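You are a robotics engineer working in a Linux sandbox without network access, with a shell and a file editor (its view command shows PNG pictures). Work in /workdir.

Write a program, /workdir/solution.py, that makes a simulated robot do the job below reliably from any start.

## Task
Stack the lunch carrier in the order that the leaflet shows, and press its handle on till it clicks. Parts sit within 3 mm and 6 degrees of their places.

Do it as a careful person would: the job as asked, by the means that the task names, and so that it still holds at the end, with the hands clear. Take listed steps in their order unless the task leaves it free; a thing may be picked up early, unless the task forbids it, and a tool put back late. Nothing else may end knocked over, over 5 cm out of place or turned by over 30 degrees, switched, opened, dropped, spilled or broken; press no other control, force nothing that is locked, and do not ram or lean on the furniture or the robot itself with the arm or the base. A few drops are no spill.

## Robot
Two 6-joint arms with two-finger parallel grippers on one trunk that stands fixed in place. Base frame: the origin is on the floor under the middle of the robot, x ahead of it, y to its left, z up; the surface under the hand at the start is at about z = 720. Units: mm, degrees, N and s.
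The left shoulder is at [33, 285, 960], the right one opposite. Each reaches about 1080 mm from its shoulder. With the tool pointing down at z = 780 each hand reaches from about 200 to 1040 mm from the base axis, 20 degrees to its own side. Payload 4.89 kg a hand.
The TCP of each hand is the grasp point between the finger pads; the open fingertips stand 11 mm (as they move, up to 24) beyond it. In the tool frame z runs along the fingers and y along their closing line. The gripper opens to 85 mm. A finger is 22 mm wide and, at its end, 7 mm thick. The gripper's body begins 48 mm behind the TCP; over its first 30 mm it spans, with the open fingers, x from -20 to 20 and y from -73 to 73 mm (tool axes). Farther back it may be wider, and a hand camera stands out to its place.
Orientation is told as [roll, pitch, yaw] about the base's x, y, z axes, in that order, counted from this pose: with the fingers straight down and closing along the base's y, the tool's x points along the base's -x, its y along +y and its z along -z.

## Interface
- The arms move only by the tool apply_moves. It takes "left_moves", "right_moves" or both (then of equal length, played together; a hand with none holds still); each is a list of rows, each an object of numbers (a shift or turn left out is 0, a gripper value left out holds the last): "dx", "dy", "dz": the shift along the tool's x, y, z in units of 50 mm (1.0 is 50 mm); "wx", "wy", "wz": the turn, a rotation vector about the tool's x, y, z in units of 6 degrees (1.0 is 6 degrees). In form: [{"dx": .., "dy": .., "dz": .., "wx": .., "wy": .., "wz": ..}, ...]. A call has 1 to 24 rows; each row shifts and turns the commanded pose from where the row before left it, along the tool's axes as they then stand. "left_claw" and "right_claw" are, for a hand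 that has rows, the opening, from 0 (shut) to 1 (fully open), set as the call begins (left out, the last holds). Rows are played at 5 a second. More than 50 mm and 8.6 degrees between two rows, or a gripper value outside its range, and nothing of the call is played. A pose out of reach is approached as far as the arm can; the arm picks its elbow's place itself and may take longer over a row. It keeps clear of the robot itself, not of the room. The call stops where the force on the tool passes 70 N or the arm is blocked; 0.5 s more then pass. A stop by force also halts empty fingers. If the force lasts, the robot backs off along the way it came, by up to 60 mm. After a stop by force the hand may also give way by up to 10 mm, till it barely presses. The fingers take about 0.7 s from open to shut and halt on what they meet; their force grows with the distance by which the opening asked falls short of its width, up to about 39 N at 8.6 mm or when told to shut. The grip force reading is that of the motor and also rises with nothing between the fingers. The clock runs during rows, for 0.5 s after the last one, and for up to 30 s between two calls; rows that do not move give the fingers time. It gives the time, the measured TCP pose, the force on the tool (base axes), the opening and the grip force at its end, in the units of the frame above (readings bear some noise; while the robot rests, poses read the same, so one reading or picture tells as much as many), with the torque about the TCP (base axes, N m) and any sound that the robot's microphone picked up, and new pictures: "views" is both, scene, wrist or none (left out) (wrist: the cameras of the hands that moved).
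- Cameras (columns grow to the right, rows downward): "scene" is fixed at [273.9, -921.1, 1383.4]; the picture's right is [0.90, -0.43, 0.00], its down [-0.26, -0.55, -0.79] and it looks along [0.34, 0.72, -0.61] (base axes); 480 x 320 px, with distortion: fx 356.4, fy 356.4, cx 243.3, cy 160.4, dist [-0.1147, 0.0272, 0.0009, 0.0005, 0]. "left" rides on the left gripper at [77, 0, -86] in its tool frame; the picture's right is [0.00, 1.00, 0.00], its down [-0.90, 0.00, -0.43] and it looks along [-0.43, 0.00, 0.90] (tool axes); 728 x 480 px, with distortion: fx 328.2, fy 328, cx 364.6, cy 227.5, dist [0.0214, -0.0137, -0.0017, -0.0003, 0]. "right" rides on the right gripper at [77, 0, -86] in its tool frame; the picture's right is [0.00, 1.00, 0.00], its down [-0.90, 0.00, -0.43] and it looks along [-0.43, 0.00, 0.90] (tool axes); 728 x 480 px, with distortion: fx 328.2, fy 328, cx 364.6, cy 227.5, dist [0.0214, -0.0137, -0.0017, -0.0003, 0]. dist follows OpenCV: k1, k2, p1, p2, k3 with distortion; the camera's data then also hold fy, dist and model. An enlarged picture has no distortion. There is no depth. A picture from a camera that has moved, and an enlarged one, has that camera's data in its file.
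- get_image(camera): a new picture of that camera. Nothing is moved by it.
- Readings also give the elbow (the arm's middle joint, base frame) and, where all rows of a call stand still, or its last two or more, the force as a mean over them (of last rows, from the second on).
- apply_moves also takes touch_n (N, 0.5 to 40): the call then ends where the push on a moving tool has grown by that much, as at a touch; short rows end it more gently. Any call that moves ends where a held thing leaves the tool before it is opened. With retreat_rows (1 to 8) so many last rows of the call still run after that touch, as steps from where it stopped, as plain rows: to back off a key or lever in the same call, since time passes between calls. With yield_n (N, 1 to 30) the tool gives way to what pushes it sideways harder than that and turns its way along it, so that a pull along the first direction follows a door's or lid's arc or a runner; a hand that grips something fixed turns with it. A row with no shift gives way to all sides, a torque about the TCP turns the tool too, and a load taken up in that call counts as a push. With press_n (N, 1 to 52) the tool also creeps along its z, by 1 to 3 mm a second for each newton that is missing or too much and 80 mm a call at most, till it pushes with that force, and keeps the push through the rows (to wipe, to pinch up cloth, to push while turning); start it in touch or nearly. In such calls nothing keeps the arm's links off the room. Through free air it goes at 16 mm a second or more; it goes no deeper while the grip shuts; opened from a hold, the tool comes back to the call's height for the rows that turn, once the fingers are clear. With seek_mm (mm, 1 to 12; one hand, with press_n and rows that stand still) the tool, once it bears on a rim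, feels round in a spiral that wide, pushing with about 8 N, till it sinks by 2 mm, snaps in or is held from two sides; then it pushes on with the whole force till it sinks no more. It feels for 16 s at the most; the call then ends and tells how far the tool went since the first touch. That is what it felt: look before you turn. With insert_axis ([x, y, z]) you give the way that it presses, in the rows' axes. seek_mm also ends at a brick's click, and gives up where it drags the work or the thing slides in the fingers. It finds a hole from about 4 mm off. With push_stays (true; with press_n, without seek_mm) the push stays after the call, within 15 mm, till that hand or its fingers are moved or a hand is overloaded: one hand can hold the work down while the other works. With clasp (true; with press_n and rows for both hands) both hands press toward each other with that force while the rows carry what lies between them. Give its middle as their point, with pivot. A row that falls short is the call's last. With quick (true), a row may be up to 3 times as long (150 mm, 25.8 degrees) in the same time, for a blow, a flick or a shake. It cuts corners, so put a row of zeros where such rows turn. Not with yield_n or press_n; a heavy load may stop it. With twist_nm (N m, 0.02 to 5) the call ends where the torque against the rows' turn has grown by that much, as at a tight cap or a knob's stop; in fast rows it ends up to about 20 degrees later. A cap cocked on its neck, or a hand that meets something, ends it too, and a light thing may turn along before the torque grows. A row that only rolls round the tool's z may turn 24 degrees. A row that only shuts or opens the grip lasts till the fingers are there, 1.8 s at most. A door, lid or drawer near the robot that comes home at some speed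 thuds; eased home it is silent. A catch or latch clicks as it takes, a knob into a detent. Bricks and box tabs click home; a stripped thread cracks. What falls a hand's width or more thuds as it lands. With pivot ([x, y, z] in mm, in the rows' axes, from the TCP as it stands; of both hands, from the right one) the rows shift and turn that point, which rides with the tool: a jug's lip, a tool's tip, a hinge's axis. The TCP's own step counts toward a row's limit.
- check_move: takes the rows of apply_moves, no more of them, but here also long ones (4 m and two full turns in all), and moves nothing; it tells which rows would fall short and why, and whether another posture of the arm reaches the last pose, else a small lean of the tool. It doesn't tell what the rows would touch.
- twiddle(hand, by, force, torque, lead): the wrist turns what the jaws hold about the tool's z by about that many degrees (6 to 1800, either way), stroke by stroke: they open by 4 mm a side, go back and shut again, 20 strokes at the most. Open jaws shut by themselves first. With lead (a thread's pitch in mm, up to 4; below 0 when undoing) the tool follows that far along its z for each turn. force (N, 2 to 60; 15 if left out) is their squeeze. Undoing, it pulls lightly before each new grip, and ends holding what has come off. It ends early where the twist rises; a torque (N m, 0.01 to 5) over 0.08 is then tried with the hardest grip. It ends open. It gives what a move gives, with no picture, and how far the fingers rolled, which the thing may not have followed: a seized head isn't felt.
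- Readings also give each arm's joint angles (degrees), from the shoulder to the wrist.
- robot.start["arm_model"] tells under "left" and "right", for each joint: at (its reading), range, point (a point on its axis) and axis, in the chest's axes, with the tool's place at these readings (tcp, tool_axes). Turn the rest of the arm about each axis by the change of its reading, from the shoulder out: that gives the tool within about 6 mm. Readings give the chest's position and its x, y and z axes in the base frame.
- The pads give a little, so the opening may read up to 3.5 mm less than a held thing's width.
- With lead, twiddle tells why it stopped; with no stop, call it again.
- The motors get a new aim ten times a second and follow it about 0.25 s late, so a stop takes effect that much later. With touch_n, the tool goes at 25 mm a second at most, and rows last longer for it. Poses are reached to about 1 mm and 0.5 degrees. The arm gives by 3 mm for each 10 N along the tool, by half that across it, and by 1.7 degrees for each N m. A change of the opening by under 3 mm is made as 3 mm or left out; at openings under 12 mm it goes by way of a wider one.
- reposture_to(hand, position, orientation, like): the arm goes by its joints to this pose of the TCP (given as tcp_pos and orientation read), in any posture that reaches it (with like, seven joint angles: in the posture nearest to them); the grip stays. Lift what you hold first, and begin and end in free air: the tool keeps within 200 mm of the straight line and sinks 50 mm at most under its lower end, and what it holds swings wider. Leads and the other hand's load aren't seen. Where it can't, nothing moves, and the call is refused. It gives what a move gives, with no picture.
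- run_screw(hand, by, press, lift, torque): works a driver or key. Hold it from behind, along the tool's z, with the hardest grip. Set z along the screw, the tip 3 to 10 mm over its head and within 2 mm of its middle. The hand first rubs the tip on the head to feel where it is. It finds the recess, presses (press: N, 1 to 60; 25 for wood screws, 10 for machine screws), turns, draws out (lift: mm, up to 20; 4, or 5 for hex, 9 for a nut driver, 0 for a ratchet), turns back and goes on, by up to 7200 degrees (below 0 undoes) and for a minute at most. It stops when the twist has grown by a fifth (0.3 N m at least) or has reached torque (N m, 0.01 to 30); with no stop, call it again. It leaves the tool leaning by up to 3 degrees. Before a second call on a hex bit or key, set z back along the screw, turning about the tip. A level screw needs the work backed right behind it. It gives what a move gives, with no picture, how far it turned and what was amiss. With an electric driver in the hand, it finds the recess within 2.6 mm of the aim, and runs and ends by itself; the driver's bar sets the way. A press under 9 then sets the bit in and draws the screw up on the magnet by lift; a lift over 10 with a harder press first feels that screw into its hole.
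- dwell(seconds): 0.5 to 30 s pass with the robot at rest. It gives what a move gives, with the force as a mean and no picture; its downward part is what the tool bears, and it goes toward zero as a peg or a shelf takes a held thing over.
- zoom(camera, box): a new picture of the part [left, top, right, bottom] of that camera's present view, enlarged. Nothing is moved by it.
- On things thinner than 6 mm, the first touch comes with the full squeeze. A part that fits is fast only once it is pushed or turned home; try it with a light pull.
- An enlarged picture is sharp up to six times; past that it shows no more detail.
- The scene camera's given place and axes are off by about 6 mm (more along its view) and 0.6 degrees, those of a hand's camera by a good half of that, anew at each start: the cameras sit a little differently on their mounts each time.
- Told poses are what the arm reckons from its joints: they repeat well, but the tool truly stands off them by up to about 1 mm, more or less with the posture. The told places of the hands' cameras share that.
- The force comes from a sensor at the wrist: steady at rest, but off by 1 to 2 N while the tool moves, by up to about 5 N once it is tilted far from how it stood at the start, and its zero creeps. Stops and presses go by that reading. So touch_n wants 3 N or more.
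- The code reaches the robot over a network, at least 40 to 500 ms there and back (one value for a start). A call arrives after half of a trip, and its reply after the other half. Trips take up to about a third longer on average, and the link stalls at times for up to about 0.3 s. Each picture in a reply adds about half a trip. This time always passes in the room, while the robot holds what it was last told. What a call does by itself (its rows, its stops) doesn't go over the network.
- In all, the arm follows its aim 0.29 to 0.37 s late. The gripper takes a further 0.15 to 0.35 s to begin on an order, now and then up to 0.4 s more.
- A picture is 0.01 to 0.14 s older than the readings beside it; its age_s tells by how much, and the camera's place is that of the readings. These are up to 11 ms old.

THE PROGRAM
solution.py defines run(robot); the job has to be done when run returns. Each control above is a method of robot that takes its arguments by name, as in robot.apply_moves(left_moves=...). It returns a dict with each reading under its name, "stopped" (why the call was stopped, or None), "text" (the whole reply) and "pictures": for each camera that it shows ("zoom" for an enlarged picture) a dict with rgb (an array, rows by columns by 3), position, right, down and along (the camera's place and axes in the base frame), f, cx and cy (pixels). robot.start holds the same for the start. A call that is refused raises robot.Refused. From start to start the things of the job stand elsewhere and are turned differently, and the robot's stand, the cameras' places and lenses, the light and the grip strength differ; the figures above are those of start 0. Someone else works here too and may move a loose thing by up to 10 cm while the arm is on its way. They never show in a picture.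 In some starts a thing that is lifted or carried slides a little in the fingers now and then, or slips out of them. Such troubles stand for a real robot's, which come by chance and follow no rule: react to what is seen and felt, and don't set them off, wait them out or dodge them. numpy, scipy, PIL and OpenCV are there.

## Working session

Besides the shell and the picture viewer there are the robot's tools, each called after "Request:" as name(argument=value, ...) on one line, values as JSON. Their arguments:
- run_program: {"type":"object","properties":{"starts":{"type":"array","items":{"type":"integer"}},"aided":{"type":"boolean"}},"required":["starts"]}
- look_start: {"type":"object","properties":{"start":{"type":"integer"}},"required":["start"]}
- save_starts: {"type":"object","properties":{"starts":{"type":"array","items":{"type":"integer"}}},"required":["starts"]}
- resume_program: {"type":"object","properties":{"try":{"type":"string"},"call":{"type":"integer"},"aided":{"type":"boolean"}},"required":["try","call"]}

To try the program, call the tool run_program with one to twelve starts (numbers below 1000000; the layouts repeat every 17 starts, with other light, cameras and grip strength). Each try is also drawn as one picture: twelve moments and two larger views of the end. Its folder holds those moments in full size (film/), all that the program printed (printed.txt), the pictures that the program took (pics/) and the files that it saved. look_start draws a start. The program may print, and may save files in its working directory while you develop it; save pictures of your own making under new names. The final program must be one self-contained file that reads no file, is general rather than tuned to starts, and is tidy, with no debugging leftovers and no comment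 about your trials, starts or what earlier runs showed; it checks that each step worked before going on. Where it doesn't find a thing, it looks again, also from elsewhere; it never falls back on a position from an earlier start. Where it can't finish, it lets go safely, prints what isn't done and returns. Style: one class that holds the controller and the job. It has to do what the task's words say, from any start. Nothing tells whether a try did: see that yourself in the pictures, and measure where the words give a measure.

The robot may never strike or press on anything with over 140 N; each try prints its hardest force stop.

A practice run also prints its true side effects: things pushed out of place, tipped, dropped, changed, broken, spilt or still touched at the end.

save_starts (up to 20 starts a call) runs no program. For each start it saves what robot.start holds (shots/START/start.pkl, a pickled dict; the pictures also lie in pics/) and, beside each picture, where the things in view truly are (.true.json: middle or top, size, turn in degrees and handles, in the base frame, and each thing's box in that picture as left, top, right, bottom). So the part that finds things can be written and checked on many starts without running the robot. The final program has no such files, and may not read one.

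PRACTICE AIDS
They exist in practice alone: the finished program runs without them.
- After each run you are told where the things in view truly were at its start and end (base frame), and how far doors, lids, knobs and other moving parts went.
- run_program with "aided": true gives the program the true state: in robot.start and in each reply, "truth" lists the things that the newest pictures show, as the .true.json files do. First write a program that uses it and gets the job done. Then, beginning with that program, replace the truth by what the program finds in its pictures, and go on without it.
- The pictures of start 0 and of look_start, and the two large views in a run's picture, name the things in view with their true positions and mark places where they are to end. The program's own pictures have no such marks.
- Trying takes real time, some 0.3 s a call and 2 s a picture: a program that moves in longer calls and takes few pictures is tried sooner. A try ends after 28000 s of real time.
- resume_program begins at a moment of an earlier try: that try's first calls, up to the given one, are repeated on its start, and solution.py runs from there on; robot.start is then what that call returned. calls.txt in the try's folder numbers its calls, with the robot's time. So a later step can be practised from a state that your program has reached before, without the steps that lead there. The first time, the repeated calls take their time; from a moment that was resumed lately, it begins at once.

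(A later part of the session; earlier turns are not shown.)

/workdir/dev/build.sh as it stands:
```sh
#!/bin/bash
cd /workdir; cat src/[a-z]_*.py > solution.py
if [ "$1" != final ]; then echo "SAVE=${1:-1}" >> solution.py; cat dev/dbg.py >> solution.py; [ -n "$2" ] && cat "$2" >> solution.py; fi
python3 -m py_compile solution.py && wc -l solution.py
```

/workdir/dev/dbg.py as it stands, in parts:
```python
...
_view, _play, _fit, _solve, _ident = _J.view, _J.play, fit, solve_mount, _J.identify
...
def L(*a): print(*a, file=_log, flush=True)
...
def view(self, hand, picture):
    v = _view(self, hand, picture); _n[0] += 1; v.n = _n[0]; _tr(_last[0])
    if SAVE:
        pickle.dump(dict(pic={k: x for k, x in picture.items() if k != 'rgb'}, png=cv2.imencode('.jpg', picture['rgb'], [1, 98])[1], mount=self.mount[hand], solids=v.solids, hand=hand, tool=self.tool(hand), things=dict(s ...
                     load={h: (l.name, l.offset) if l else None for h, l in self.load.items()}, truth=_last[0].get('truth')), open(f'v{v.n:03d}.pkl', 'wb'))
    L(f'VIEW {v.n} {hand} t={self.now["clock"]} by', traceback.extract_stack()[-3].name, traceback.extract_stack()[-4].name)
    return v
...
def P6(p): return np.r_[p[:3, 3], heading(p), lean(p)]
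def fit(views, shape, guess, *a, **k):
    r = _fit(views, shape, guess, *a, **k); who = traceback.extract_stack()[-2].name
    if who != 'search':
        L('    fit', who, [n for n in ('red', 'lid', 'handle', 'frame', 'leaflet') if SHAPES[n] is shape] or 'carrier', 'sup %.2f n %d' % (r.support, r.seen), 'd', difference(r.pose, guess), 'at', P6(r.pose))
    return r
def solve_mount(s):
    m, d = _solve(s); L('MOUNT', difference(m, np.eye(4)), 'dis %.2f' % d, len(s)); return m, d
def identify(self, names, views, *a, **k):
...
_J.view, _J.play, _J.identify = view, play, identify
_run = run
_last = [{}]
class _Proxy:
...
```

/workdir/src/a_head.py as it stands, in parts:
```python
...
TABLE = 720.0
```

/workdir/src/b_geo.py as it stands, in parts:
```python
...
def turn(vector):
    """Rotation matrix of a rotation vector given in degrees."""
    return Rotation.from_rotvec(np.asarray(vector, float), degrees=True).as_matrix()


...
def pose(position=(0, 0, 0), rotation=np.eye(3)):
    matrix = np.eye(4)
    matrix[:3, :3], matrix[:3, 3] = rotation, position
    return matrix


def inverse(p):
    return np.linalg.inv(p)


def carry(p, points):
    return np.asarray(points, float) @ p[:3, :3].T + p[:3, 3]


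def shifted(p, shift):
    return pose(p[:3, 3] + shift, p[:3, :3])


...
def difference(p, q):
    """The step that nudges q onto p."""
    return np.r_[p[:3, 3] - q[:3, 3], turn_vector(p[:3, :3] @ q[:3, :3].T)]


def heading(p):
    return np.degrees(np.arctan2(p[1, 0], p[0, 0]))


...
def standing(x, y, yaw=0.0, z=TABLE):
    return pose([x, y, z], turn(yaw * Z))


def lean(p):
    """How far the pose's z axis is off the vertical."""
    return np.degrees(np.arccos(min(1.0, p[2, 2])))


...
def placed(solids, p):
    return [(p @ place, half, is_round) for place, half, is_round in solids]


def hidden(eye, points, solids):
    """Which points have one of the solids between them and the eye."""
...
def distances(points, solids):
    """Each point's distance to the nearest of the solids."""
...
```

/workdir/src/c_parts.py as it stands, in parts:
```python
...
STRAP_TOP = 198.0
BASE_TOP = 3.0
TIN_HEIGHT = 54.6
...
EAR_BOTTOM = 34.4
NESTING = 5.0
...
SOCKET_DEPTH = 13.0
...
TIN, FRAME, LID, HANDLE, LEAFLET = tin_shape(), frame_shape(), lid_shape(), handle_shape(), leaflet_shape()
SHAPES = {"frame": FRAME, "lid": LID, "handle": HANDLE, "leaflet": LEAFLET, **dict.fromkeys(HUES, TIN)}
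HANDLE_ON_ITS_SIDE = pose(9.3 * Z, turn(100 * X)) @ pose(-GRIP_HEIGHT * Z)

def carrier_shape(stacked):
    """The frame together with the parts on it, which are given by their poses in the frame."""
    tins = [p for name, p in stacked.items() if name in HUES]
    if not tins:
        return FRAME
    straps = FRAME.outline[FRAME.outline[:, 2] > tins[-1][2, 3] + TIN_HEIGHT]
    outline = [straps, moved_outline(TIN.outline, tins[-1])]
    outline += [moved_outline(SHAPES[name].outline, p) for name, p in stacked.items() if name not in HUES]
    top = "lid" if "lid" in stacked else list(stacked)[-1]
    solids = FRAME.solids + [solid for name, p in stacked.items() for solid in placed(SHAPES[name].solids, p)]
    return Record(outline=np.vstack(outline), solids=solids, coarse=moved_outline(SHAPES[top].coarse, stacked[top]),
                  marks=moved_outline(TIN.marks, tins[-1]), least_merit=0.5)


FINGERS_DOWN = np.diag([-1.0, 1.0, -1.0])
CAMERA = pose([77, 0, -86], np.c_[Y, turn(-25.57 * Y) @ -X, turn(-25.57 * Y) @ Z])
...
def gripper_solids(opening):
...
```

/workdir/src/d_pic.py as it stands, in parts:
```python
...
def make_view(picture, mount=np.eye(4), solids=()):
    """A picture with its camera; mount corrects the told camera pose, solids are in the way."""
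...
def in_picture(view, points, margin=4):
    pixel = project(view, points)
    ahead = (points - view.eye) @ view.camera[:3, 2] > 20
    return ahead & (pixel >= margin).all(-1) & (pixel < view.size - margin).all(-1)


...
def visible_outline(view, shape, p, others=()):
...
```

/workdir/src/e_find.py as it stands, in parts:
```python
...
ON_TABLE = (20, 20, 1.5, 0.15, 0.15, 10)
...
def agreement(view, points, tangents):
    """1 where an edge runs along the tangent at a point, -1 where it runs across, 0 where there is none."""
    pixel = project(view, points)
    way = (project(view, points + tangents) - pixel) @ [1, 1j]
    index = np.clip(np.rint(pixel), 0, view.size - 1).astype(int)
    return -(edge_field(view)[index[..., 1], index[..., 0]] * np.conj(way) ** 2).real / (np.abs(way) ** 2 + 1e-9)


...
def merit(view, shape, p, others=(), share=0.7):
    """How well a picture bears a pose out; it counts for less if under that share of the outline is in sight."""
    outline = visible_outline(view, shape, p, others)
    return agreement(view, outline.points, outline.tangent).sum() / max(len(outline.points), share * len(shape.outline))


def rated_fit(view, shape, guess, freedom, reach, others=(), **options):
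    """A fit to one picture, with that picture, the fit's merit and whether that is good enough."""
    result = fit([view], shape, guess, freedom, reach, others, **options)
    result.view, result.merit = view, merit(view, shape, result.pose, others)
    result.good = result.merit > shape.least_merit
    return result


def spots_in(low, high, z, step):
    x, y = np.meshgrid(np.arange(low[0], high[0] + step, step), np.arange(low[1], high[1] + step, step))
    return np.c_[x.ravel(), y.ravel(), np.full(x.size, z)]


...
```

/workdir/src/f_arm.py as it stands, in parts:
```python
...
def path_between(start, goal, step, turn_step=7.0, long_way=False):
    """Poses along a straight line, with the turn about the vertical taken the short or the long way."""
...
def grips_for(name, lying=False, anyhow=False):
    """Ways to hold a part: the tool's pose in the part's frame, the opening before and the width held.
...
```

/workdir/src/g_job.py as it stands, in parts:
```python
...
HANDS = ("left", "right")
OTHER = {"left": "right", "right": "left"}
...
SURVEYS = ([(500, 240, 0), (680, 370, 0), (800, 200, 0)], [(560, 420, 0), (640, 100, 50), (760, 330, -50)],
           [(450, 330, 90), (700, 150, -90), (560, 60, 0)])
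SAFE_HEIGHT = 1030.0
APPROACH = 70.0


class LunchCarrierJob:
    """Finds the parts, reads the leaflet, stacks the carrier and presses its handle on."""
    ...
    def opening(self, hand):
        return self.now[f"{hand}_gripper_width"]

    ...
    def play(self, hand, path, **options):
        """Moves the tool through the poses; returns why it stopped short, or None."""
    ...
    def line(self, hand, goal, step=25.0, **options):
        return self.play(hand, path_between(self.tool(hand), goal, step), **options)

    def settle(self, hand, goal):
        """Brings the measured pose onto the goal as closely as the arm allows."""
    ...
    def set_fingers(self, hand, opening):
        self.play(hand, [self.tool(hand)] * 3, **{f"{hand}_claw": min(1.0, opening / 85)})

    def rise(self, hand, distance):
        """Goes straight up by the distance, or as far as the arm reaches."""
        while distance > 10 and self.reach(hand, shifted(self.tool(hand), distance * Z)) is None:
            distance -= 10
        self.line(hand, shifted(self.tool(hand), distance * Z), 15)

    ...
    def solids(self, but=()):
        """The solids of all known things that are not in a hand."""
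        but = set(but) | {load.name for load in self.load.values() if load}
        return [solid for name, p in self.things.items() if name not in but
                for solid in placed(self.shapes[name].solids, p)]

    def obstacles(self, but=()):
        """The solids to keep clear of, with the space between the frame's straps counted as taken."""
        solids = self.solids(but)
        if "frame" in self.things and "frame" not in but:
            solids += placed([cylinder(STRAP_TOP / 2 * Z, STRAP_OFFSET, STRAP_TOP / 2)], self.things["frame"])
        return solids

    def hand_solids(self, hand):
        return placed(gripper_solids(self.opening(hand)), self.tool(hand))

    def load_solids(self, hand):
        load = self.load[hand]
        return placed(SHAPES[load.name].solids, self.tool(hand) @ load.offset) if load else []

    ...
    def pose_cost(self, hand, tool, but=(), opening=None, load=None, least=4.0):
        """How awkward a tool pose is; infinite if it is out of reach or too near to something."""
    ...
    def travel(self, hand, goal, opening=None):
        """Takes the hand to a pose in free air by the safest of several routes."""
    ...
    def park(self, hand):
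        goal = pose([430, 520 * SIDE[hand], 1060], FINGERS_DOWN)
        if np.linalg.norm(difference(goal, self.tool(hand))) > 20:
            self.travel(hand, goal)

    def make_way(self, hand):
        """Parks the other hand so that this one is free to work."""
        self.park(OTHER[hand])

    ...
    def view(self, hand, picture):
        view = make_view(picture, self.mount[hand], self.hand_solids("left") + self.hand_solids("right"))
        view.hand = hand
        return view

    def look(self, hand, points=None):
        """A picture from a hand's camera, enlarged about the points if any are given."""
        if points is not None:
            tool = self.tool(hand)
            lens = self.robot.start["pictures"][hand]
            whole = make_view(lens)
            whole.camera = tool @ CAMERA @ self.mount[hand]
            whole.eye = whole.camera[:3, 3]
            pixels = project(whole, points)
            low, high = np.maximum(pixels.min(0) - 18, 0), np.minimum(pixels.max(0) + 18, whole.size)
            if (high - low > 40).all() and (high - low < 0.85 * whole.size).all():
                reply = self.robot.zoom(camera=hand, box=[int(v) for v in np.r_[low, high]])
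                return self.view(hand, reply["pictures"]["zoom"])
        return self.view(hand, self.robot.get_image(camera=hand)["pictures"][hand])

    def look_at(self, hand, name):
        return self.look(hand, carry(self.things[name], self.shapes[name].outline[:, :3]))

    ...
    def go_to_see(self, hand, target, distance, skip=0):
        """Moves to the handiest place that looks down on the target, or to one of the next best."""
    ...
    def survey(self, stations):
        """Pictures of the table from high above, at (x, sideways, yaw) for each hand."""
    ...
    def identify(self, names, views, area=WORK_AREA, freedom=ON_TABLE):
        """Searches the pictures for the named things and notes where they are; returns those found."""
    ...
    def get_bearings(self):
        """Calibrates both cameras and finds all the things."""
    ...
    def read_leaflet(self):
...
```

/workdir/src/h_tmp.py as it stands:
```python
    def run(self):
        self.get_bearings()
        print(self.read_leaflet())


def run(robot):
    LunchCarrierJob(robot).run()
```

```bash
cd /workdir; rm src/h_tmp.py; python3 - <<'E'
s=open('src/g_job.py').read()
s=s.replace('''        view = make_view(picture, self.mount[hand], self.hand_solids("left") + self.hand_solids("right"))
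        view.hand = hand
        return view
''','''        view = make_view(picture, self.mount[hand], self.hand_solids("left") + self.hand_solids("right"))
        view.hand, view.of_load = hand, Record(**vars(view))
        view.solids = view.solids + self.load_solids(hand)
        return view
''')
open('src/g_job.py','w').write(s)
s=open('src/c_parts.py').read()
s=s.replace('''def carrier_shape(''','''def resting(p):
    """The nearest pose in which a thing rests on the table."""
    rest = HANDLE_ON_ITS_SIDE if lean(p) > 45 else np.eye(4)
    foot = p @ inverse(rest)
    return standing(*foot[:2, 3], heading(foot)) @ rest


def carrier_shape(''')
open('src/c_parts.py','w').write(s)
d=open('dev/dbg.py').read()
d=d.replace("solids=v.solids,","solids=v.of_load.solids,")
d=d.replace('''    r = _fit(views, shape, guess, *a, **k); who = traceback.extract_stack()[-2].name
    if who != 'search':
        L('    fit', who, [n for n in ('red', 'lid', 'handle', 'frame', 'leaflet') if SHAPES[n] is shape] or 'carrier', 'sup %.2f n %d' % (r.support, r.seen), 'd', difference(r.pose, guess), 'at', P6(r.pose))
    return r''','''    r = _fit(views, shape, guess, *a, **k); who = traceback.extract_stack()[-2].name
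    if who == 'rated_fit': who = traceback.extract_stack()[-3].name
    if who == '<listcomp>' or who == '<genexpr>': who = traceback.extract_stack()[-4].name
    if who not in ('search', 'calibrate'):
        L('    fit', who, [n for n in ('red', 'lid', 'handle', 'frame', 'leaflet') if SHAPES[n] is shape] or 'carrier', 'sup %.2f n %d' % (r.support, r.seen), 'merit %.2f' % merit(views[0], shape, r.pose, a[2] if len(a) > 2 else ()), 'd', difference(r.pose, guess), 'at', P6(r.pose))
    return r''')
d=d.replace("_run = run\n","""_print = print
def print(*a, **k):
    _print(*a, **k)
    if 'file' not in k: L('PRINT', *a)
_run = run
""")
open('dev/dbg.py','w').write(d)
E
cat > src/h_work.py <<'E'

    # ------------------------------------------------------------ keeping track of things

    def confirm(self, view, name):
        """Whether the picture shows a thing close to where it was last seen; if so, notes its exact place."""
        result = rated_fit(view, self.shapes[name], resting(self.things[name]), ON_TABLE, 5.0, self.solids([name]))
        if result.good:
            self.things[name] = result.pose
        return result.good

    def search_near(self, view, name):
        place = self.things[name][:2, 3]
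        return bool(self.identify([name], [view], (place - 170, place + 170)))

    def take_stock(self, view, but):
        """Looks for the other loose things that the picture should show, in case one has been moved."""
        for name in [name for name in self.things if name not in (but, "leaflet")]:
            shape = self.shapes[name]
            in_sight = visible_outline(view, shape, self.things[name], self.solids([name]))
            if len(in_sight.points) > 0.9 * len(shape.outline) and not self.confirm(view, name):
                self.search_near(view, name)

    def find(self, name):
        """Looks for a thing where it was last seen, then from other sides, then all over the table."""
        for attempt in range(4):
            hand = min(HANDS, key=lambda h: np.linalg.norm(self.things[name][:2, 3] - self.arms[h].shoulder[:2]))
            self.make_way(hand)
            self.go_to_see(hand, carry(self.things[name], 25 * Z), 380 if attempt == 0 else 440, attempt)
            view = self.look(hand)
            if self.confirm(view, name) or self.search_near(view, name):
                self.take_stock(view, name)
                return
        if not any(self.identify([name], self.survey(stations)) for stations in SURVEYS):
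            raise RuntimeError(f"the {name} is not to be seen")

    def measure_load(self, view, holder):
        """Finds how the part really lies in the holder's fingers."""
        load, tool = self.load[holder], self.tool(holder)
        expected, shape = tool @ load.offset, SHAPES[load.name]
        slides = [(0, 0, 0)] + list(product((0, -8, 8), (0, 8), (0, -10, 10)))
        for along, out, swing in slides:
            guess = tool @ pose([along, 0, out], turn(swing * Y)) @ load.offset
            result = rated_fit(view.of_load, shape, guess, (6, 3, 6, 3, 6, 4), 6.0, prior=expected, axes=tool[:3, :3])
            if result.good:
                load.offset = inverse(tool) @ result.pose
                return
        raise RuntimeError(f"the {load.name} cannot be made out in the {holder} hand")

    # ------------------------------------------------------------ taking and setting down

    def feel_towards(self, hand, goal, step, force):
        """Goes straight to the goal unless something is felt on the way; returns whether it was."""
        return any(self.line(hand, stage, step, touch_n=force) for stage in path_between(self.tool(hand), goal, 48, 90))

    def grasp(self, hand, name, grip):
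        """Closes the fingers and checks that they hold the part."""
        place = self.things[name]
        self.set_fingers(hand, 0)
        if not grip.width[0] < self.opening(hand) < grip.width[1]:
            self.set_fingers(hand, grip.opening)
            raise RuntimeError(f"the {hand} hand missed the {name}")
        self.load[hand] = Record(name=name, grip=grip, offset=inverse(self.tool(hand)) @ place)

    def release(self, hand):
        load, self.load[hand] = self.load[hand], None
        self.things[load.name] = self.tool(hand) @ load.offset
        self.set_fingers(hand, load.grip.opening)

    def best_grip(self, hand, name, to_fit):
        """The handiest grip on a part where it is, or None; with to_fit it must also serve at the carrier."""
        place, best, least = self.things[name], None, np.inf
        for grip in grips_for(name, lean(place) > 45, anyhow=not to_fit):
            tool = place @ grip.tool
            cost = grip.cost
            for height in (0, APPROACH):
                if cost < least:
                    cost += self.pose_cost(hand, shifted(tool, height * Z), [name], grip.opening)
            if to_fit and cost < least:
                cost += self.best_turn(hand, name, inverse(grip.tool))[0]
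            if cost < least:
                best, least = grip, cost
        return best

    def take(self, hand, name, grip):
        """Picks a part up from the table; returns False if it is no longer where it was."""
        self.make_way(hand)
        self.travel(hand, shifted(self.things[name] @ grip.tool, APPROACH * Z), grip.opening)
        for height in (APPROACH, 25):
            if not self.confirm(self.look_at(hand, name), name):
                return False
            goal = resting(self.things[name]) @ grip.tool
            self.settle(hand, shifted(goal, height * Z))
            if self.feel_towards(hand, shifted(goal, 25 * Z) if height > 25 else goal, 4, 4):
                return False
        if not self.confirm(self.look_at(hand, name), name):
            return False
        self.grasp(hand, name, grip)
        self.rise(hand, APPROACH)
        self.measure_load(self.look(hand), hand)
        return True

    def free_spots(self, hand):
        """Bare places on the table that both this hand and the fitter reach, the best first."""
        spots = spots_in(*self.table_area, TABLE, 25)
        room = distances(spots + 10 * Z, self.obstacles())
        reach = {h: np.linalg.norm(spots[:, :2] - self.arms[h].shoulder[:2], axis=1) for h in HANDS}
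        cost = np.linalg.norm(spots - self.tool(hand)[:3, 3], axis=1) / 4 + 2 * np.maximum(0, 180 - room) \
            + np.maximum(0, reach[self.fitter] - 680) + np.maximum(0, reach[hand] - 780)
        for i in np.flatnonzero(room > 100):
            disc = spots_in(spots[i] - 70, spots[i] + 70, TABLE, 3)
            clutter = [np.abs(agreement(view, disc, X)).mean() for view in self.overviews
                       if in_picture(view, disc).all() and not hidden(view.eye, disc[::37], view.solids).any()]
            cost[i] += 600 * min(clutter, default=0.2)
        return [spots[i] for i in np.argsort(cost) if room[i] > 100]

    def set_down(self, hand):
        """Puts the held part on a free place where the fitter can get at it."""
        load, tried = self.load[hand], []
        self.make_way(hand)
        for spot in self.free_spots(hand):
            if len(tried) == 3 or any(np.linalg.norm(spot - other) < 100 for other in tried):
                continue
            tools = [standing(*spot[:2], yaw) @ load.grip.rest @ inverse(load.offset) for yaw in range(0, 360, 20)]
            costs = [self.pose_cost(hand, shifted(tool, APPROACH * Z), load=load, least=15) for tool in tools]
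            goal = tools[int(np.argmin(costs))]
            if not np.isfinite(min(costs) + self.pose_cost(hand, goal, load=load, least=15)):
                continue
            tried.append(spot)
            self.travel(hand, shifted(goal, APPROACH * Z))
            self.measure_load(self.look(hand), hand)
            goal = resting(self.tool(hand) @ load.offset) @ inverse(load.offset)
            self.settle(hand, shifted(goal, APPROACH * Z))
            touched = self.feel_towards(hand, shifted(goal, 8 * Z), 5, 6) \
                or self.feel_towards(hand, shifted(goal, -8 * Z), 1.5, 3.5)
            if touched and self.tool(hand)[2, 3] < goal[2, 3] + 10:
                self.release(hand)
                self.rise(hand, APPROACH)
                return
            self.rise(hand, APPROACH)
        raise RuntimeError(f"there is no place to set the {load.name} down")

    def hand_over(self, giver):
        """Turns the handle upright by passing it from one hand to the other."""
        taker, load, back = OTHER[giver], self.load[giver], pose(-APPROACH * Z)
        options = []
        for x, y, yaw, grip in product((430, 510, 590), (-90, 0, 90), (0, 25, -25), grips_for("handle")):
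            place = standing(x, y, yaw + (0 if giver == "left" else 180), TABLE + 110) @ pose(rotation=turn(45 * X))
            given, taken = place @ inverse(load.offset), place @ grip.tool
            cost = self.pose_cost(giver, given, load=load, least=25) + self.pose_cost(giver, given @ back, least=25)
            if np.isfinite(cost):
                cost += sum(self.pose_cost(taker, tool, opening=grip.opening, least=25) for tool in (taken, taken @ back))
                options.append((cost, given, grip))
        cost, given, grip = min(options, key=lambda option: option[0], default=(np.inf, None, None))
        if not np.isfinite(cost):
            raise RuntimeError("there is no room to pass the handle over")
        self.travel(giver, given)
        self.measure_load(self.look(giver), giver)
        self.travel(taker, self.tool(giver) @ load.offset @ grip.tool @ back, grip.opening)
        self.measure_load(self.look(taker), giver)
        self.things["handle"] = self.tool(giver) @ load.offset
        goal = self.things["handle"] @ grip.tool
        self.settle(taker, goal @ back)
        if self.feel_towards(taker, goal, 4, 4):
            self.line(taker, goal @ back, 15)
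            raise RuntimeError(f"the {taker} hand met something on its way to the handle")
        self.grasp(taker, "handle", grip)
        self.release(giver)
        self.line(giver, self.tool(giver) @ back, 12)
        self.park(giver)
        self.measure_load(self.look(taker), taker)

    def fetch(self, name):
        """Gets a part into a hand that can fit it, and returns that hand."""
        for _ in range(7):
            self.find(name)
            lying = lean(self.things[name]) > 45
            ways = [(self.helper, False), (self.fitter, False)] if lying else \
                product((self.fitter, self.helper), (True, False))
            for hand, to_fit in sorted(ways, key=lambda way: not way[1]):
                grip = self.best_grip(hand, name, to_fit)
                if grip:
                    break
            else:
                raise RuntimeError(f"the {name} is out of reach")
            if not self.take(hand, name, grip):
                self.rise(hand, APPROACH)
                continue
            if lying:
                self.hand_over(hand)
                hand = OTHER[hand]
            if np.isfinite(self.best_turn(hand, name, self.load[hand].offset)[0]) and (to_fit or lying):
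                return hand
            self.set_down(hand)
        raise RuntimeError(f"no grip on the {name} was found")

    # ------------------------------------------------------------ building the carrier

    def seat_height(self, name):
        """How high above the frame's underside a part belongs."""
        if name == "handle":
            return STRAP_TOP - SOCKET_DEPTH
        return BASE_TOP + len(self.stacked) * (TIN_HEIGHT - NESTING)

    def on_axis(self, height, yaw):
        """A pose between the frame's straps."""
        frame = self.things["frame"]
        return standing(*carry(frame, STRAP_TOP * Z)[:2], heading(frame) + yaw, frame[2, 3] + height)

    def best_turn(self, hand, name, offset):
        """The cost of the handiest of the equivalent turns in which a part can be fitted, and that turn."""
        def cost(yaw):
            tools = (self.on_axis(height, yaw) @ inverse(offset) for height in (HOVER, self.seat_height(name)))
            return sum(self.pose_cost(hand, tool, ["frame", name], 20) for tool in tools)

        return min((cost(yaw), yaw) for yaw in range(0, 360, 30 if name == "lid" else 180))

    def sight_carrier(self, hand):
        """Looks at the carrier past the held part, and for it if it has been moved."""
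        load, shape = self.load[hand], self.shapes["frame"]
        for attempt in range(4):
            hover = self.on_axis(HOVER + 10, self.best_turn(hand, load.name, load.offset)[1]) @ inverse(load.offset)
            options = []
            for x, y in product((-50, 0, 50), (-160, -110, 110, 160)):
                tool = hover @ pose([x, y, -25 * attempt])
                view = self.imagined_view(hand, tool)
                view.solids = placed(gripper_solids(self.opening(hand)), tool) \
                    + placed(SHAPES[load.name].solids, tool @ load.offset)
                seen = len(visible_outline(view, shape, self.things["frame"]).points) / len(shape.outline)
                cost = self.pose_cost(hand, tool, load=load, least=12) - 150 * seen + 0.1 * np.hypot(x, y)
                options.append((cost + 0.03 * np.linalg.norm(difference(tool, self.tool(hand))[:3]), tool))
            cost, tool = sorted(options, key=lambda option: option[0])[attempt]
            if not np.isfinite(cost):
                break
            self.travel(hand, tool)
            view = self.look_at(hand, "frame")
            if self.confirm(view, "frame"):
                self.refine_straps(view)
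                return
            self.search_near(self.look(hand), "frame")
        raise RuntimeError("the carrier is not to be seen")

    def refine_straps(self, view):
        """Fits the frame alone, since the tins have some play on it."""
        frame = self.things["frame"]
        parts = self.shapes["frame"].solids[len(FRAME.solids):]
        self.things["frame"] = fit([view], FRAME, resting(frame), (0.8, 0.8, 0.8, 0.02, 0.02, 0.6), 2.5,
                                   self.solids(["frame"]) + placed(parts, frame)).pose

    def line_up(self, hand, yaw, height, shift=0.0):
        """Holds the part exactly between the straps at a height, going by a picture of both."""
        load, view = self.load[hand], self.look(hand)
        self.measure_load(view, hand)
        result = rated_fit(view, self.shapes["frame"], self.things["frame"], (1, 1, 1, 0.02, 0.02, 0.5), 3.0,
                           self.solids(["frame"]), share=0.15)
        if not result.good:
            raise RuntimeError("the carrier is no longer where it was")
        self.refine_straps(view)
        self.settle(hand, self.on_axis(height, yaw) @ pose(shift * X) @ inverse(load.offset))

    def lower_to(self, hand, height, step, force):
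        """Lowers the held part to a height on the carrier; returns whether it met something before."""
        return self.feel_towards(hand, shifted(self.tool(hand), (height - self.load_height(hand)) * Z), step, force)

    def load_height(self, hand):
        return (self.tool(hand) @ self.load[hand].offset)[2, 3] - self.things["frame"][2, 3]

    def put_on(self, hand):
        """Threads the held part onto the straps, seats it and lets go."""
        load = self.load[hand]
        seat = self.seat_height(load.name)
        entry = {"handle": STRAP_TOP, "lid": seat + 12}.get(load.name, STRAP_TOP - EAR_BOTTOM)
        self.sight_carrier(hand)
        yaw = self.best_turn(hand, load.name, load.offset)[1]
        self.travel(hand, self.on_axis(HOVER, yaw) @ inverse(load.offset))
        self.line_up(hand, yaw, HOVER)
        if self.lower_to(hand, entry + 7, 5, 4):
            raise RuntimeError(f"the {load.name} met something above the carrier")
        for shift in (0, 0, 1.3, -1.3, 2.5, -2.5):
            self.line_up(hand, yaw, entry + 7, shift)
            if not self.lower_to(hand, max(entry - 12, seat + 7), 1.5, 3.5) and \
                    not (self.load_height(hand) > seat + 8 and self.lower_to(hand, seat + 7, 5, 7)):
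                self.lower_to(hand, seat - 5, 1.2, 4)
            print(load.name, "height", self.load_height(hand), "seat", seat)
            if self.load_height(hand) < seat + (7 if load.name == "handle" else 2.5):
                break
            self.line(hand, shifted(self.tool(hand), (entry + 7 - self.load_height(hand)) * Z), 8)
        else:
            raise RuntimeError(f"the {load.name} does not go on")
        if load.name == "handle":
            self.press_home(hand)
        self.release(hand)
        self.rise(hand, self.things["frame"][2, 3] + STRAP_TOP + 90 - self.tool(hand)[2, 3])

    def press_home(self, hand):
        self.heard = ""
        for force in (15, 30, 48):
            self.play(hand, [self.tool(hand)] * 10, press_n=force)
            print("pressed", force, self.load_height(hand), self.now["text"])
            if "click" in self.heard:
                break
        self.measure_load(self.look(hand), hand)
        print("after", self.load_height(hand))

    def is_seated(self, hand, name):
        """Whether a look at the carrier shows the part in its place."""
        self.go_to_see(hand, carry(self.things["frame"], (self.seat_height(name) + 40) * Z), 260)
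        view = self.look(hand)
        seat = self.on_axis(self.seat_height(name), 0)
        result = rated_fit(view, SHAPES[name], seat, (5, 5, 8, 2, 2, 4), 6.0, self.solids([name]))
        print("seated", name, result.merit, difference(result.pose, seat))
        return result.good

    def install(self, name):
        hand = self.fetch(name)
        self.put_on(hand)
        self.is_seated(hand, name)
        self.stacked[name] = pose(self.seat_height(name) * Z)
        self.shapes["frame"] = carrier_shape(self.stacked)
        del self.things[name]

    def run(self):
        self.get_bearings()
        for name in self.read_leaflet() + ["lid", "handle"]:
            self.install(name)
        for hand in HANDS:
            self.park(hand)


def run(robot):
    LunchCarrierJob(robot).run()
E
python3 - <<'E'
s=open('/workdir/src/g_job.py').read()
s=s.replace('''    def look(self, hand, points=None):''','''    def imagined_view(self, hand, tool):
        """The hand's camera as it would stand at a tool pose."""
        view = make_view(self.robot.start["pictures"][hand])
        view.camera = tool @ CAMERA @ self.mount[hand]
        view.eye = view.camera[:3, 3]
        return view

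    def look(self, hand, points=None):''')
s=s.replace('''            tool = self.tool(hand)
            lens = self.robot.start["pictures"][hand]
            whole = make_view(lens)
            whole.camera = tool @ CAMERA @ self.mount[hand]
            whole.eye = whole.camera[:3, 3]
''','''            whole = self.imagined_view(hand, self.tool(hand))
''')
s=s.replace("APPROACH = 70.0\n","APPROACH = 70.0\nHOVER = STRAP_TOP + 18\n")
open('/workdir/src/g_job.py','w').write(s)
s=open('/workdir/src/e_find.py').read()
s=s.replace("def rated_fit(view, shape, guess, freedom, reach, others=(), **options):","def rated_fit(view, shape, guess, freedom, reach, others=(), share=0.7, **options):").replace("view, merit(view, shape, result.pose, others)","view, merit(view, shape, result.pose, others, share)")
open('/workdir/src/e_find.py','w').write(s)
E
dev/build.sh 1
```

```text
1433 solution.py
```

Request:
run_program(starts=[1], aided=true)

```text
start 1: the program crashed; ended at 115 s after 56 calls; force stops 0; side effects: none; picture: runs/007_start1/film.png
truly, at the start (base frame, mm): lunch carrier frame middle [756.0, -235.0, 819.0], turned 163.0 degrees; red lunch tin middle [636.0, -453.0, 747.0], turned -159.0 degrees; blue lunch tin middle [557.0, 64.0, 747.0], turned 125.0 degrees; yellow lunch tin middle [909.0, -499.0, 747.0], turned -86.0 degrees; lunch carrier lid middle [764.0, -15.0, 736.0], turned 48.0 degrees; lunch carrier handle middle [604.0, -242.0, 732.0], turned -88.0 degrees
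truly, at the end (base frame, mm): lunch carrier frame middle [756.0, -235.0, 819.0], turned 163.0 degrees; red lunch tin middle [651.0, -432.0, 747.0], turned -153.0 degrees; blue lunch tin middle [557.0, 64.0, 747.0], turned 125.0 degrees; yellow lunch tin middle [909.0, -499.0, 747.0], turned -86.0 degrees; lunch carrier lid middle [764.0, -15.0, 736.0], turned 48.0 degrees; lunch carrier handle middle [604.0, -242.0, 732.0], turned -88.0 degrees; leaflet middle [1004.0, -163.0, 853.0], turned -93.0 degrees
Traceback (most recent call last):
  File "solution.py", line 1432, in run
    try: _run(_Proxy(robot))
         ~~~~^^^^^^^^^^^^^^^
  File "solution.py", line 1374, in run
    LunchCarrierJob(robot).run()
    ~~~~~~~~~~~~~~~~~~~~~~~~~~^^
  File "solution.py", line 1368, in run
    self.install(name)
    ~~~~~~~~~~~~^^^^^^
  File "solution.py", line 1359, in install
    self.put_on(hand)
    ~~~~~~~~~~~^^^^^^
  File "solution.py", line 1316, in put_on
    self.sight_carrier(hand)
    ~~~~~~~~~~~~~~~~~~^^^^^^
  File "solution.py", line 1278, in sight_carrier
    self.travel(hand, tool)
    ~~~~~~~~~~~^^^^^^^^^^^^
  File "solution.py", line 886, in travel
    stopped = self.play(hand, path, **claw)
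  File "solution.py", line 1397, in play
    try: return _play(self, hand, path, **o)
                ~~~~~^^^^^^^^^^^^^^^^^^^^^^^
  File "solution.py", line 763, in play
    self.check_hold(hand)
    ~~~~~~~~~~~~~~~^^^^^^
  File "solution.py", line 773, in check_hold
    raise RuntimeError(f"the {load.name} slipped out of the {hand} hand")
RuntimeError: the red slipped out of the right hand
```

```bash
cd /workdir; sed -n '/read_leaflet run/,$p' runs/007_start1/log.txt | cut -c1-230; tail -5 runs/007_start1/calls.txt; ls runs/007_start1/pics | tail
```

```text
VIEW 16 right t=85.8 by read_leaflet run
  IDENT leaflet [ 906.21 -156.25  720.47   -2.84    0.1 ] 0.8 ([1004.0, -163.0, 853.0], -93.0, 0)
  cpu 0.4
  t=89.3 r find/go_to_see/travel n=9 [629.5, -449.8, 1020.2] [0.3, 7.7, -3.2] err 2.1 0.45 F [0.0, 0.2, 0.3] w 0.0   
VIEW 17 right t=89.3 by find fetch
    fit confirm ['red'] sup 0.73 n 401 merit 0.92 d [-0.16 -0.46 -1.4  -0.   -0.    0.19] at [ 636.03 -451.61  718.6    20.77    0.  ]
    fit confirm ['frame'] sup 0.54 n 310 merit 0.83 d [-0.68  0.09  0.42  0.06  0.06 -1.41] at [ 754.74 -233.98  720.42  162.88    0.09]
    fit confirm ['handle'] sup 0.46 n 285 merit 0.76 d [-0.29 -2.13  0.55  0.02 -0.01  0.43] at [ 627.21 -242.32  736.78  -88.21  100.01]
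  t=91.9 r fetch/take/travel n=6 [616.6, -402.1, 852.0] [0.1, 0.1, 20.8] err 1.1 0.15 F [-0.2, -0.5, -0.5] w 21.8 {'right_claw': 0.25882352941176473}  
VIEW 18 right t=91.9 by look_at take
    fit confirm ['red'] sup 0.88 n 313 merit 0.93 d [ 1.21  0.44 -1.52 -0.04  0.01  0.06] at [ 637.24 -451.16  718.48   20.83    0.04]
  t=93.6 r fetch/take/settle n=2 [618.3, -401.3, 851.8] [0.1, 0.2, 20.7] err 0.8 0.26 F [-0.1, 0.2, -0.3] w 21.8   
  t=94.8 r fetch/take/settle n=2 [617.4, -400.6, 852.9] [-0.3, -0.2, 20.7] err 1.0 0.38 F [0.5, -0.5, -0.6] w 21.8   
  t=96.0 r fetch/take/settle n=2 [618.2, -401.1, 851.9] [0.2, 0.1, 21.3] err 0.7 0.52 F [-0.3, 0.0, -0.5] w 21.8   
  t=97.3 r fetch/take/settle n=2 [618.4, -401.2, 852.9] [0.1, 0.1, 20.8] err 0.4 0.14 F [0.2, 0.1, -0.3] w 21.8   
  t=100.5 r feel_towards/<genexpr>/line n=12 [618.4, -401.2, 807.8] [-0.2, -0.2, 20.8] err 0.3 0.28 F [-0.6, 0.0, 0.1] w 21.8 {'touch_n': 4}  
VIEW 19 right t=100.5 by look_at take
    fit confirm ['red'] sup 0.84 n 274 merit 0.90 d [ 0.31  0.08 -1.52 -0.06 -0.06  0.07] at [ 637.56 -451.08  718.48   20.9     0.08]
  t=102.2 r fetch/take/settle n=2 [618.3, -401.2, 807.9] [-0.2, -0.2, 20.8] err 0.4 0.30 F [-0.8, -0.2, 0.2] w 21.8   
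  t=103.4 r fetch/take/settle n=2 [618.4, -401.5, 806.7] [0.2, 0.1, 20.8] err 1.0 0.25 F [-0.4, 0.1, 0.4] w 21.8   
  t=104.6 r fetch/take/settle n=2 [618.8, -400.7, 807.9] [0.2, 0.1, 20.8] err 0.6 0.25 F [-0.4, -0.7, 0.6] w 21.8   
  t=105.8 r fetch/take/settle n=2 [618.3, -401.3, 807.9] [-0.3, -0.2, 20.8] err 0.4 0.37 F [-0.5, -0.8, 0.3] w 21.8   
  t=108.1 r feel_towards/<genexpr>/line n=7 [618.2, -400.8, 782.1] [0.2, 0.2, 21.3] err 0.6 0.49 F [-0.7, 0.3, 1.2] w 21.8 {'touch_n': 4}  
VIEW 20 right t=108.1 by look_at take
    fit confirm ['red'] sup 0.79 n 247 merit 0.87 d [ 0.23  0.06 -1.88 -0.05 -0.13  0.04] at [ 637.79 -451.02  718.12   20.94    0.13]
  t=110.6 r take/grasp/set_fingers n=3 [618.2, -400.8, 782.3] [0.1, 0.2, 21.2] err 0.2 0.14 F [-0.8, 0.1, 1.3] w 5.2 {'right_claw': 0.0}  
  t=112.4 r take/rise/line n=5 [618.1, -400.8, 852.3] [0.4, 0.2, 21.3] err 0.1 0.32 F [-0.8, -0.6, -2.6] w 5.2   
VIEW 21 right t=112.4 by take fetch
    fit measure_load ['red'] sup 0.79 n 225 merit 0.88 d [ 0.83  1.91 -0.74  0.12  0.16  1.38] at [ 638.49 -448.77  787.09   22.42    0.38]
  t=114.8 r put_on/sight_carrier/travel n=11 [669.9, -367.7, 932.8] [-0.2, 0.3, 0.8] err 98.3 19.04 F [-0.3, -0.6, 0.0] w 0.0  stopped in row 6 (right hand): the held thing left the tool; the comma thud
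CPU total 26.422496713
52 108.3 s get_image
53 110.6 s apply_moves
54 112.4 s apply_moves
55 112.6 s get_image
56 114.8 s apply_moves
049_right.json
049_right.png
051_zoom.json
051_zoom.png
059_zoom.json
059_zoom.png
066_right.json
066_right.png
070_right.json
070_right.png
```

View /workdir/runs/007_start1/film.png

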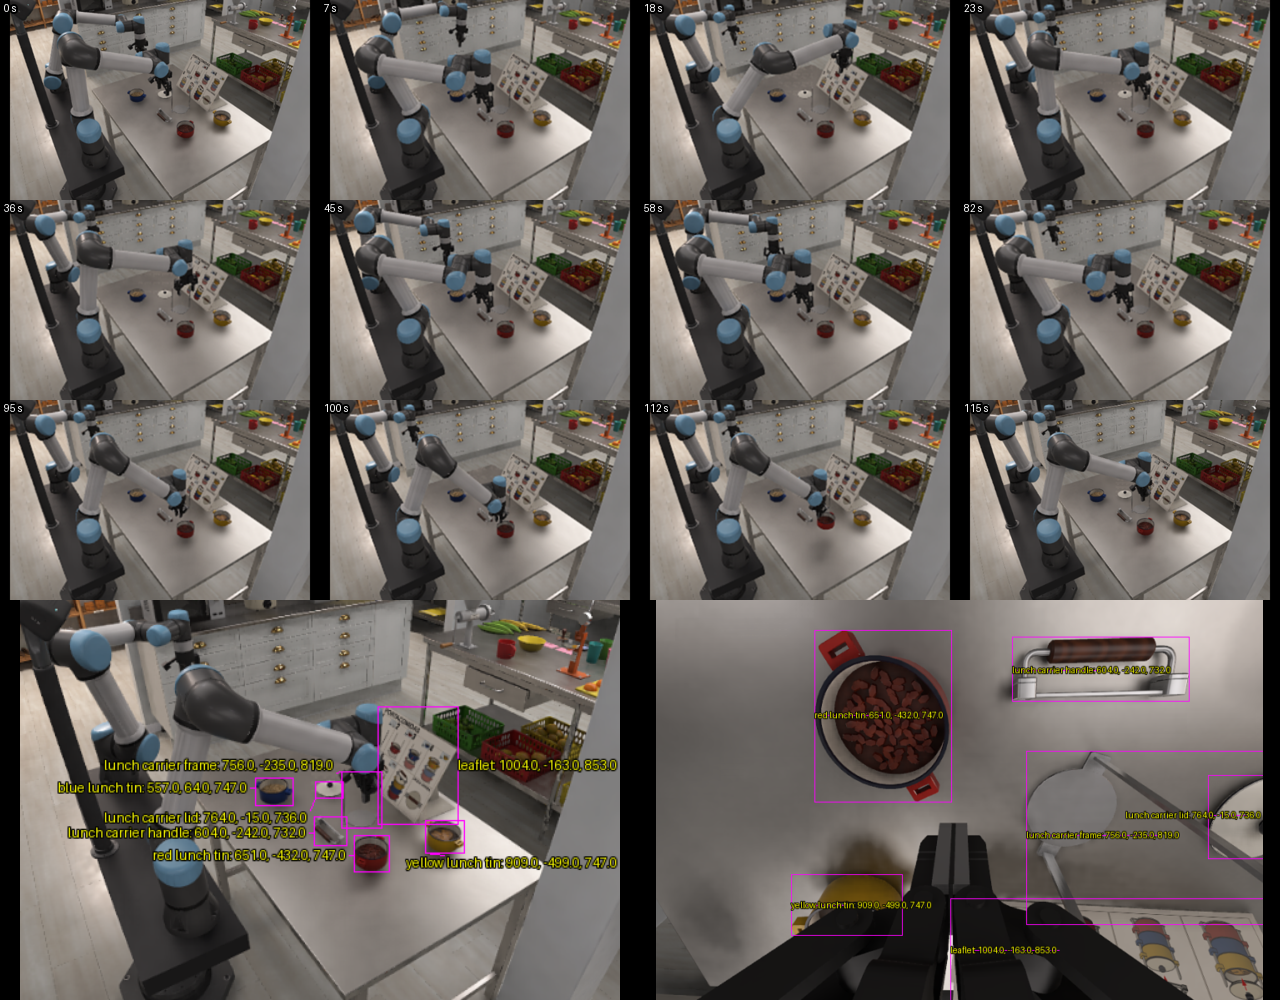

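```bash
cd /workdir; cat > dev/x1.py <<'E'
def run(robot):
    j=LunchCarrierJob(robot); h='right'
    j.line(h,pose([700,-330,1000],FINGERS_DOWN))
    C=[j.tool(h)]
    def go(tag,*rows,**o):
        j.now=robot.apply_moves(right_moves=[dict(dx=r[0]/50,dy=r[1]/50,dz=r[2]/50,wz=(r[3] if len(r)>3 else 0)/6) for r in rows],**o)
        for r in rows: C[0]=C[0]@pose(r[:3],turn((r[3] if len(r)>3 else 0)*Z))
        print(tag,difference(j.tool(h),C[0]),j.now['right_tcp_pos'],j.now['right_orientation'])
    go('zero',(0,0,0)); go('zero',(0,0,0),(0,0,0))
    for i in range(5): go('x+.3',(.3,0,0))
    for i in range(5): go('x-.3',(-.3,0,0))
    for i in range(4): go('y+.3',(0,.3,0))
    for i in range(4): go('y-.3',(0,-.3,0))
    for i in range(4): go('down2',(0,0,2))
    go('zero',(0,0,0))
    for i in range(3): go('down6t',*[(0,0,1.5)]*4,touch_n=5)
    for i in range(3): go('up5',(0,0,-5))
    for i in range(3): go('down5',(0,0,5))
    for i in range(3): go('yaw+.2',(0,0,0,.2))
    for i in range(3): go('yaw-.2',(0,0,0,-.2))
    for i in range(3): go('down20',*[(0,0,5)]*4)
    for i in range(3): go('x+.5 down3',(.5,0,3))
    for i in range(3): go('x-.5 down3',(-.5,0,3))
E
dev/build.sh 0 dev/x1.py
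```

```text
1456 solution.py
```

Request:
run_program(starts=[1], aided=true)

```text
start 1: the program ran to its end; ended at 56 s after 50 calls; force stops 0; side effects: none; picture: runs/008_start1/film.png
truly, at the start (base frame, mm): lunch carrier frame middle [756.0, -235.0, 819.0], turned 163.0 degrees; red lunch tin middle [636.0, -453.0, 747.0], turned -159.0 degrees; blue lunch tin middle [557.0, 64.0, 747.0], turned 125.0 degrees; yellow lunch tin middle [909.0, -499.0, 747.0], turned -86.0 degrees; lunch carrier lid middle [764.0, -15.0, 736.0], turned 48.0 degrees; lunch carrier handle middle [604.0, -242.0, 732.0], turned -88.0 degrees
truly, at the end (base frame, mm): lunch carrier frame middle [756.0, -235.0, 819.0], turned 163.0 degrees; red lunch tin middle [636.0, -453.0, 747.0], turned -159.0 degrees; blue lunch tin middle [557.0, 64.0, 747.0], turned 125.0 degrees; yellow lunch tin middle [909.0, -499.0, 747.0], turned -86.0 degrees; lunch carrier lid middle [764.0, -15.0, 736.0], turned 48.0 degrees; lunch carrier handle middle [604.0, -242.0, 732.0], turned -88.0 degrees; leaflet middle [1004.0, -163.0, 853.0], turned -93.0 degrees
  0. ] [699.6, -329.8, 1000.0] [0.0, 0.0, 0.0]
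down2 [-0.3  0.  -0.3  0.  -0.1  0. ] [699.8, -329.9, 997.8] [0.0, 0.0, 0.0]
down2 [-0.39  0.3  -0.4   0.   -0.1   0.  ] [699.7, -329.6, 995.7] [0.0, 0.0, 0.0]
down2 [-0.39  0.2  -0.4   0.   -0.1   0.  ] [699.7, -329.7, 993.7] [0.0, 0.0, 0.0]
down2 [-0.59  0.    0.2   0.   -0.1   0.  ] [699.5, -329.9, 992.3] [0.0, 0.0, 0.0]
zero [-0.59  0.   -0.3   0.   -0.1   0.  ] [699.5, -329.9, 991.8] [0.0, 0.0, 0.0]
down6t [-0.18  0.2  -0.2   0.   -0.2   0.  ] [699.9, -329.7, 985.9] [0.0, -0.1, 0.0]
down6t [-0.27  0.1   0.6   0.   -0.1   0.  ] [699.8, -329.8, 980.7] [0.0, 0.0, 0.0]
down6t [-0.35  0.1  -0.1   0.   -0.1   0.  ] [699.7, -329.8, 974.0] [0.0, 0.0, 0.0]
up5 [-0.36  0.   -0.5   0.   -0.2   0.  ] [699.7, -329.9, 978.6] [0.0, -0.1, 0.0]
up5 [-0.27  0.1   0.5   0.   -0.2   0.  ] [699.8, -329.8, 984.6] [0.0, -0.1, 0.0]
up5 [-0.48  0.3   0.2   0.   -0.1   0.  ] [699.6, -329.6, 989.3] [0.0, 0.0, 0.0]
down5 [-0.37  0.3   0.1   0.   -0.2   0.  ] [699.7, -329.6, 984.2] [0.0, -0.1, 0.0]
down5 [-0.56  0.1   0.1   0.   -0.1   0.  ] [699.5, -329.8, 979.2] [0.0, 0.0, 0.0]
down5 [-0.35  0.2  -0.4   0.   -0.1   0.  ] [699.7, -329.7, 973.7] [0.0, 0.0, 0.0]
yaw+.2 [-0.45  0.2  -0.2   0.   -0.2   0.2 ] [699.6, -329.7, 973.9] [0.0, -0.1, 0.0]
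yaw+.2 [-0.45  0.2  -0.3  -0.   -0.2  -0.1 ] [699.6, -329.7, 973.8] [0.0, -0.1, -0.5]
yaw+.2 [-0.45  0.2  -0.3  -0.   -0.2   0.1 ] [699.6, -329.7, 973.8] [0.0, -0.1, -0.5]
yaw-.2 [-0.45  0.2  -0.3  -0.   -0.2  -0.1 ] [699.6, -329.7, 973.8] [0.0, -0.1, -0.5]
yaw-.2 [-0.45  0.2  -0.3  -0.   -0.2  -0.3 ] [699.6, -329.7, 973.8] [0.0, -0.1, -0.5]
yaw-.2 [-0.45  0.1  -0.2  -0.   -0.2  -0.  ] [699.6, -329.8, 973.9] [0.0, -0.1, 0.0]
down20 [-0.42  0.1   0.2   0.   -0.1  -0.  ] [699.6, -329.8, 954.3] [0.0, 0.0, 0.0]
down20 [ 0.02  0.1  -0.2   0.   -0.1  -0.  ] [700.0, -329.8, 933.9] [0.0, 0.0, 0.0]
down20 [ 0.25  0.1   0.5  -0.   -0.2  -0.  ] [700.2, -329.8, 914.6] [0.0, -0.1, 0.0]
x+.5 down3 [-0.14  0.4  -0.5   0.   -0.1  -0.  ] [699.3, -329.5, 910.6] [0.0, 0.0, 0.0]
x+.5 down3 [-0.34 -0.4   0.6  -0.   -0.2  -0.  ] [698.6, -330.3, 908.7] [0.0, -0.1, 0.0]
x+.5 down3 [-0.63  0.1   0.5  -0.   -0.2  -0.  ] [697.8, -329.8, 905.6] [0.0, -0.1, 0.0]
x-.5 down3 [-0.23 -0.2  -0.1   0.   -0.1  -0.  ] [698.7, -330.1, 902.0] [0.0, 0.0, 0.0]
x-.5 down3 [-0.32  0.7  -0.    0.   -0.1  -0.  ] [699.1, -329.2, 899.1] [0.0, 0.0, 0.0]
x-.5 down3 [ 0.08 -0.2   0.1   0.   -0.1  -0.  ] [700.0, -330.1, 896.2] [0.0, 0.0, 0.0]
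```

```bash
cd /workdir; head -22 runs/008_start1/printed.txt
```

```text
zero [-0.3  0.  -0.2  0.  -0.2  0. ] [699.8, -329.9, 999.9] [0.0, -0.1, 0.0]
zero [-0.3  0.  -0.2  0.  -0.2  0. ] [699.8, -329.9, 999.9] [0.0, -0.1, 0.0]
x+.3 [-0.   0.  -0.2  0.  -0.2  0. ] [699.8, -329.9, 999.9] [0.0, -0.1, 0.0]
x+.3 [ 0.3  0.  -0.2  0.  -0.2  0. ] [699.8, -329.9, 999.9] [0.0, -0.1, 0.0]
x+.3 [-0.2  0.6 -0.3  0.  -0.2  0. ] [699.0, -329.3, 999.8] [0.0, -0.1, 0.0]
x+.3 [-0.4 -0.4 -0.1  0.  -0.2  0. ] [698.5, -330.3, 1000.0] [0.0, -0.1, 0.0]
x+.3 [-0.1 -0.3 -0.1  0.  -0.1  0. ] [698.5, -330.2, 1000.0] [0.0, 0.0, 0.0]
x-.3 [-0.4 -0.3 -0.1  0.  -0.2  0. ] [698.5, -330.2, 1000.0] [0.0, -0.1, 0.0]
x-.3 [-0.7 -0.3 -0.1  0.  -0.2  0. ] [698.5, -330.2, 1000.0] [0.0, -0.1, 0.0]
x-.3 [ 0.2  0.  -0.2  0.  -0.1  0. ] [699.7, -329.9, 999.9] [0.0, 0.0, 0.0]
x-.3 [-0.1  0.  -0.3  0.  -0.2  0. ] [699.7, -329.9, 999.8] [0.0, -0.1, 0.0]
x-.3 [-0.4  0.  -0.3  0.  -0.2  0. ] [699.7, -329.9, 999.8] [0.0, -0.1, 0.0]
y+.3 [-0.4 -0.3 -0.3  0.  -0.2  0. ] [699.7, -329.9, 999.8] [0.0, -0.1, 0.0]
y+.3 [-0.4 -0.6 -0.3  0.  -0.2  0. ] [699.7, -329.9, 999.8] [0.0, -0.1, 0.0]
y+.3 [ 0.3 -0.  -0.2  0.  -0.1  0. ] [700.4, -329.0, 999.9] [0.0, 0.0, 0.0]
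y+.3 [ 0.3 -0.3 -0.3  0.  -0.1  0. ] [700.4, -329.0, 999.8] [0.0, 0.0, 0.0]
y-.3 [ 0.3 -0.  -0.3  0.  -0.2  0. ] [700.4, -329.0, 999.8] [0.0, -0.1, 0.0]
y-.3 [ 0.4  0.3 -0.3  0.  -0.2  0. ] [700.5, -329.0, 999.8] [0.0, -0.1, 0.0]
y-.3 [-0.5 -0.3 -0.1  0.  -0.2  0. ] [699.6, -329.9, 1000.0] [0.0, -0.1, 0.0]
y-.3 [-0.5  0.1 -0.1  0.  -0.1  0. ] [699.6, -329.8, 1000.0] [0.0, 0.0, 0.0]
down2 [-0.3  0.  -0.3  0.  -0.1  0. ] [699.8, -329.9, 997.8] [0.0, 0.0, 0.0]
down2 [-0.39  0.3  -0.4   0.   -0.1   0.  ] [699.7, -329.6, 995.7] [0.0, 0.0, 0.0]
```

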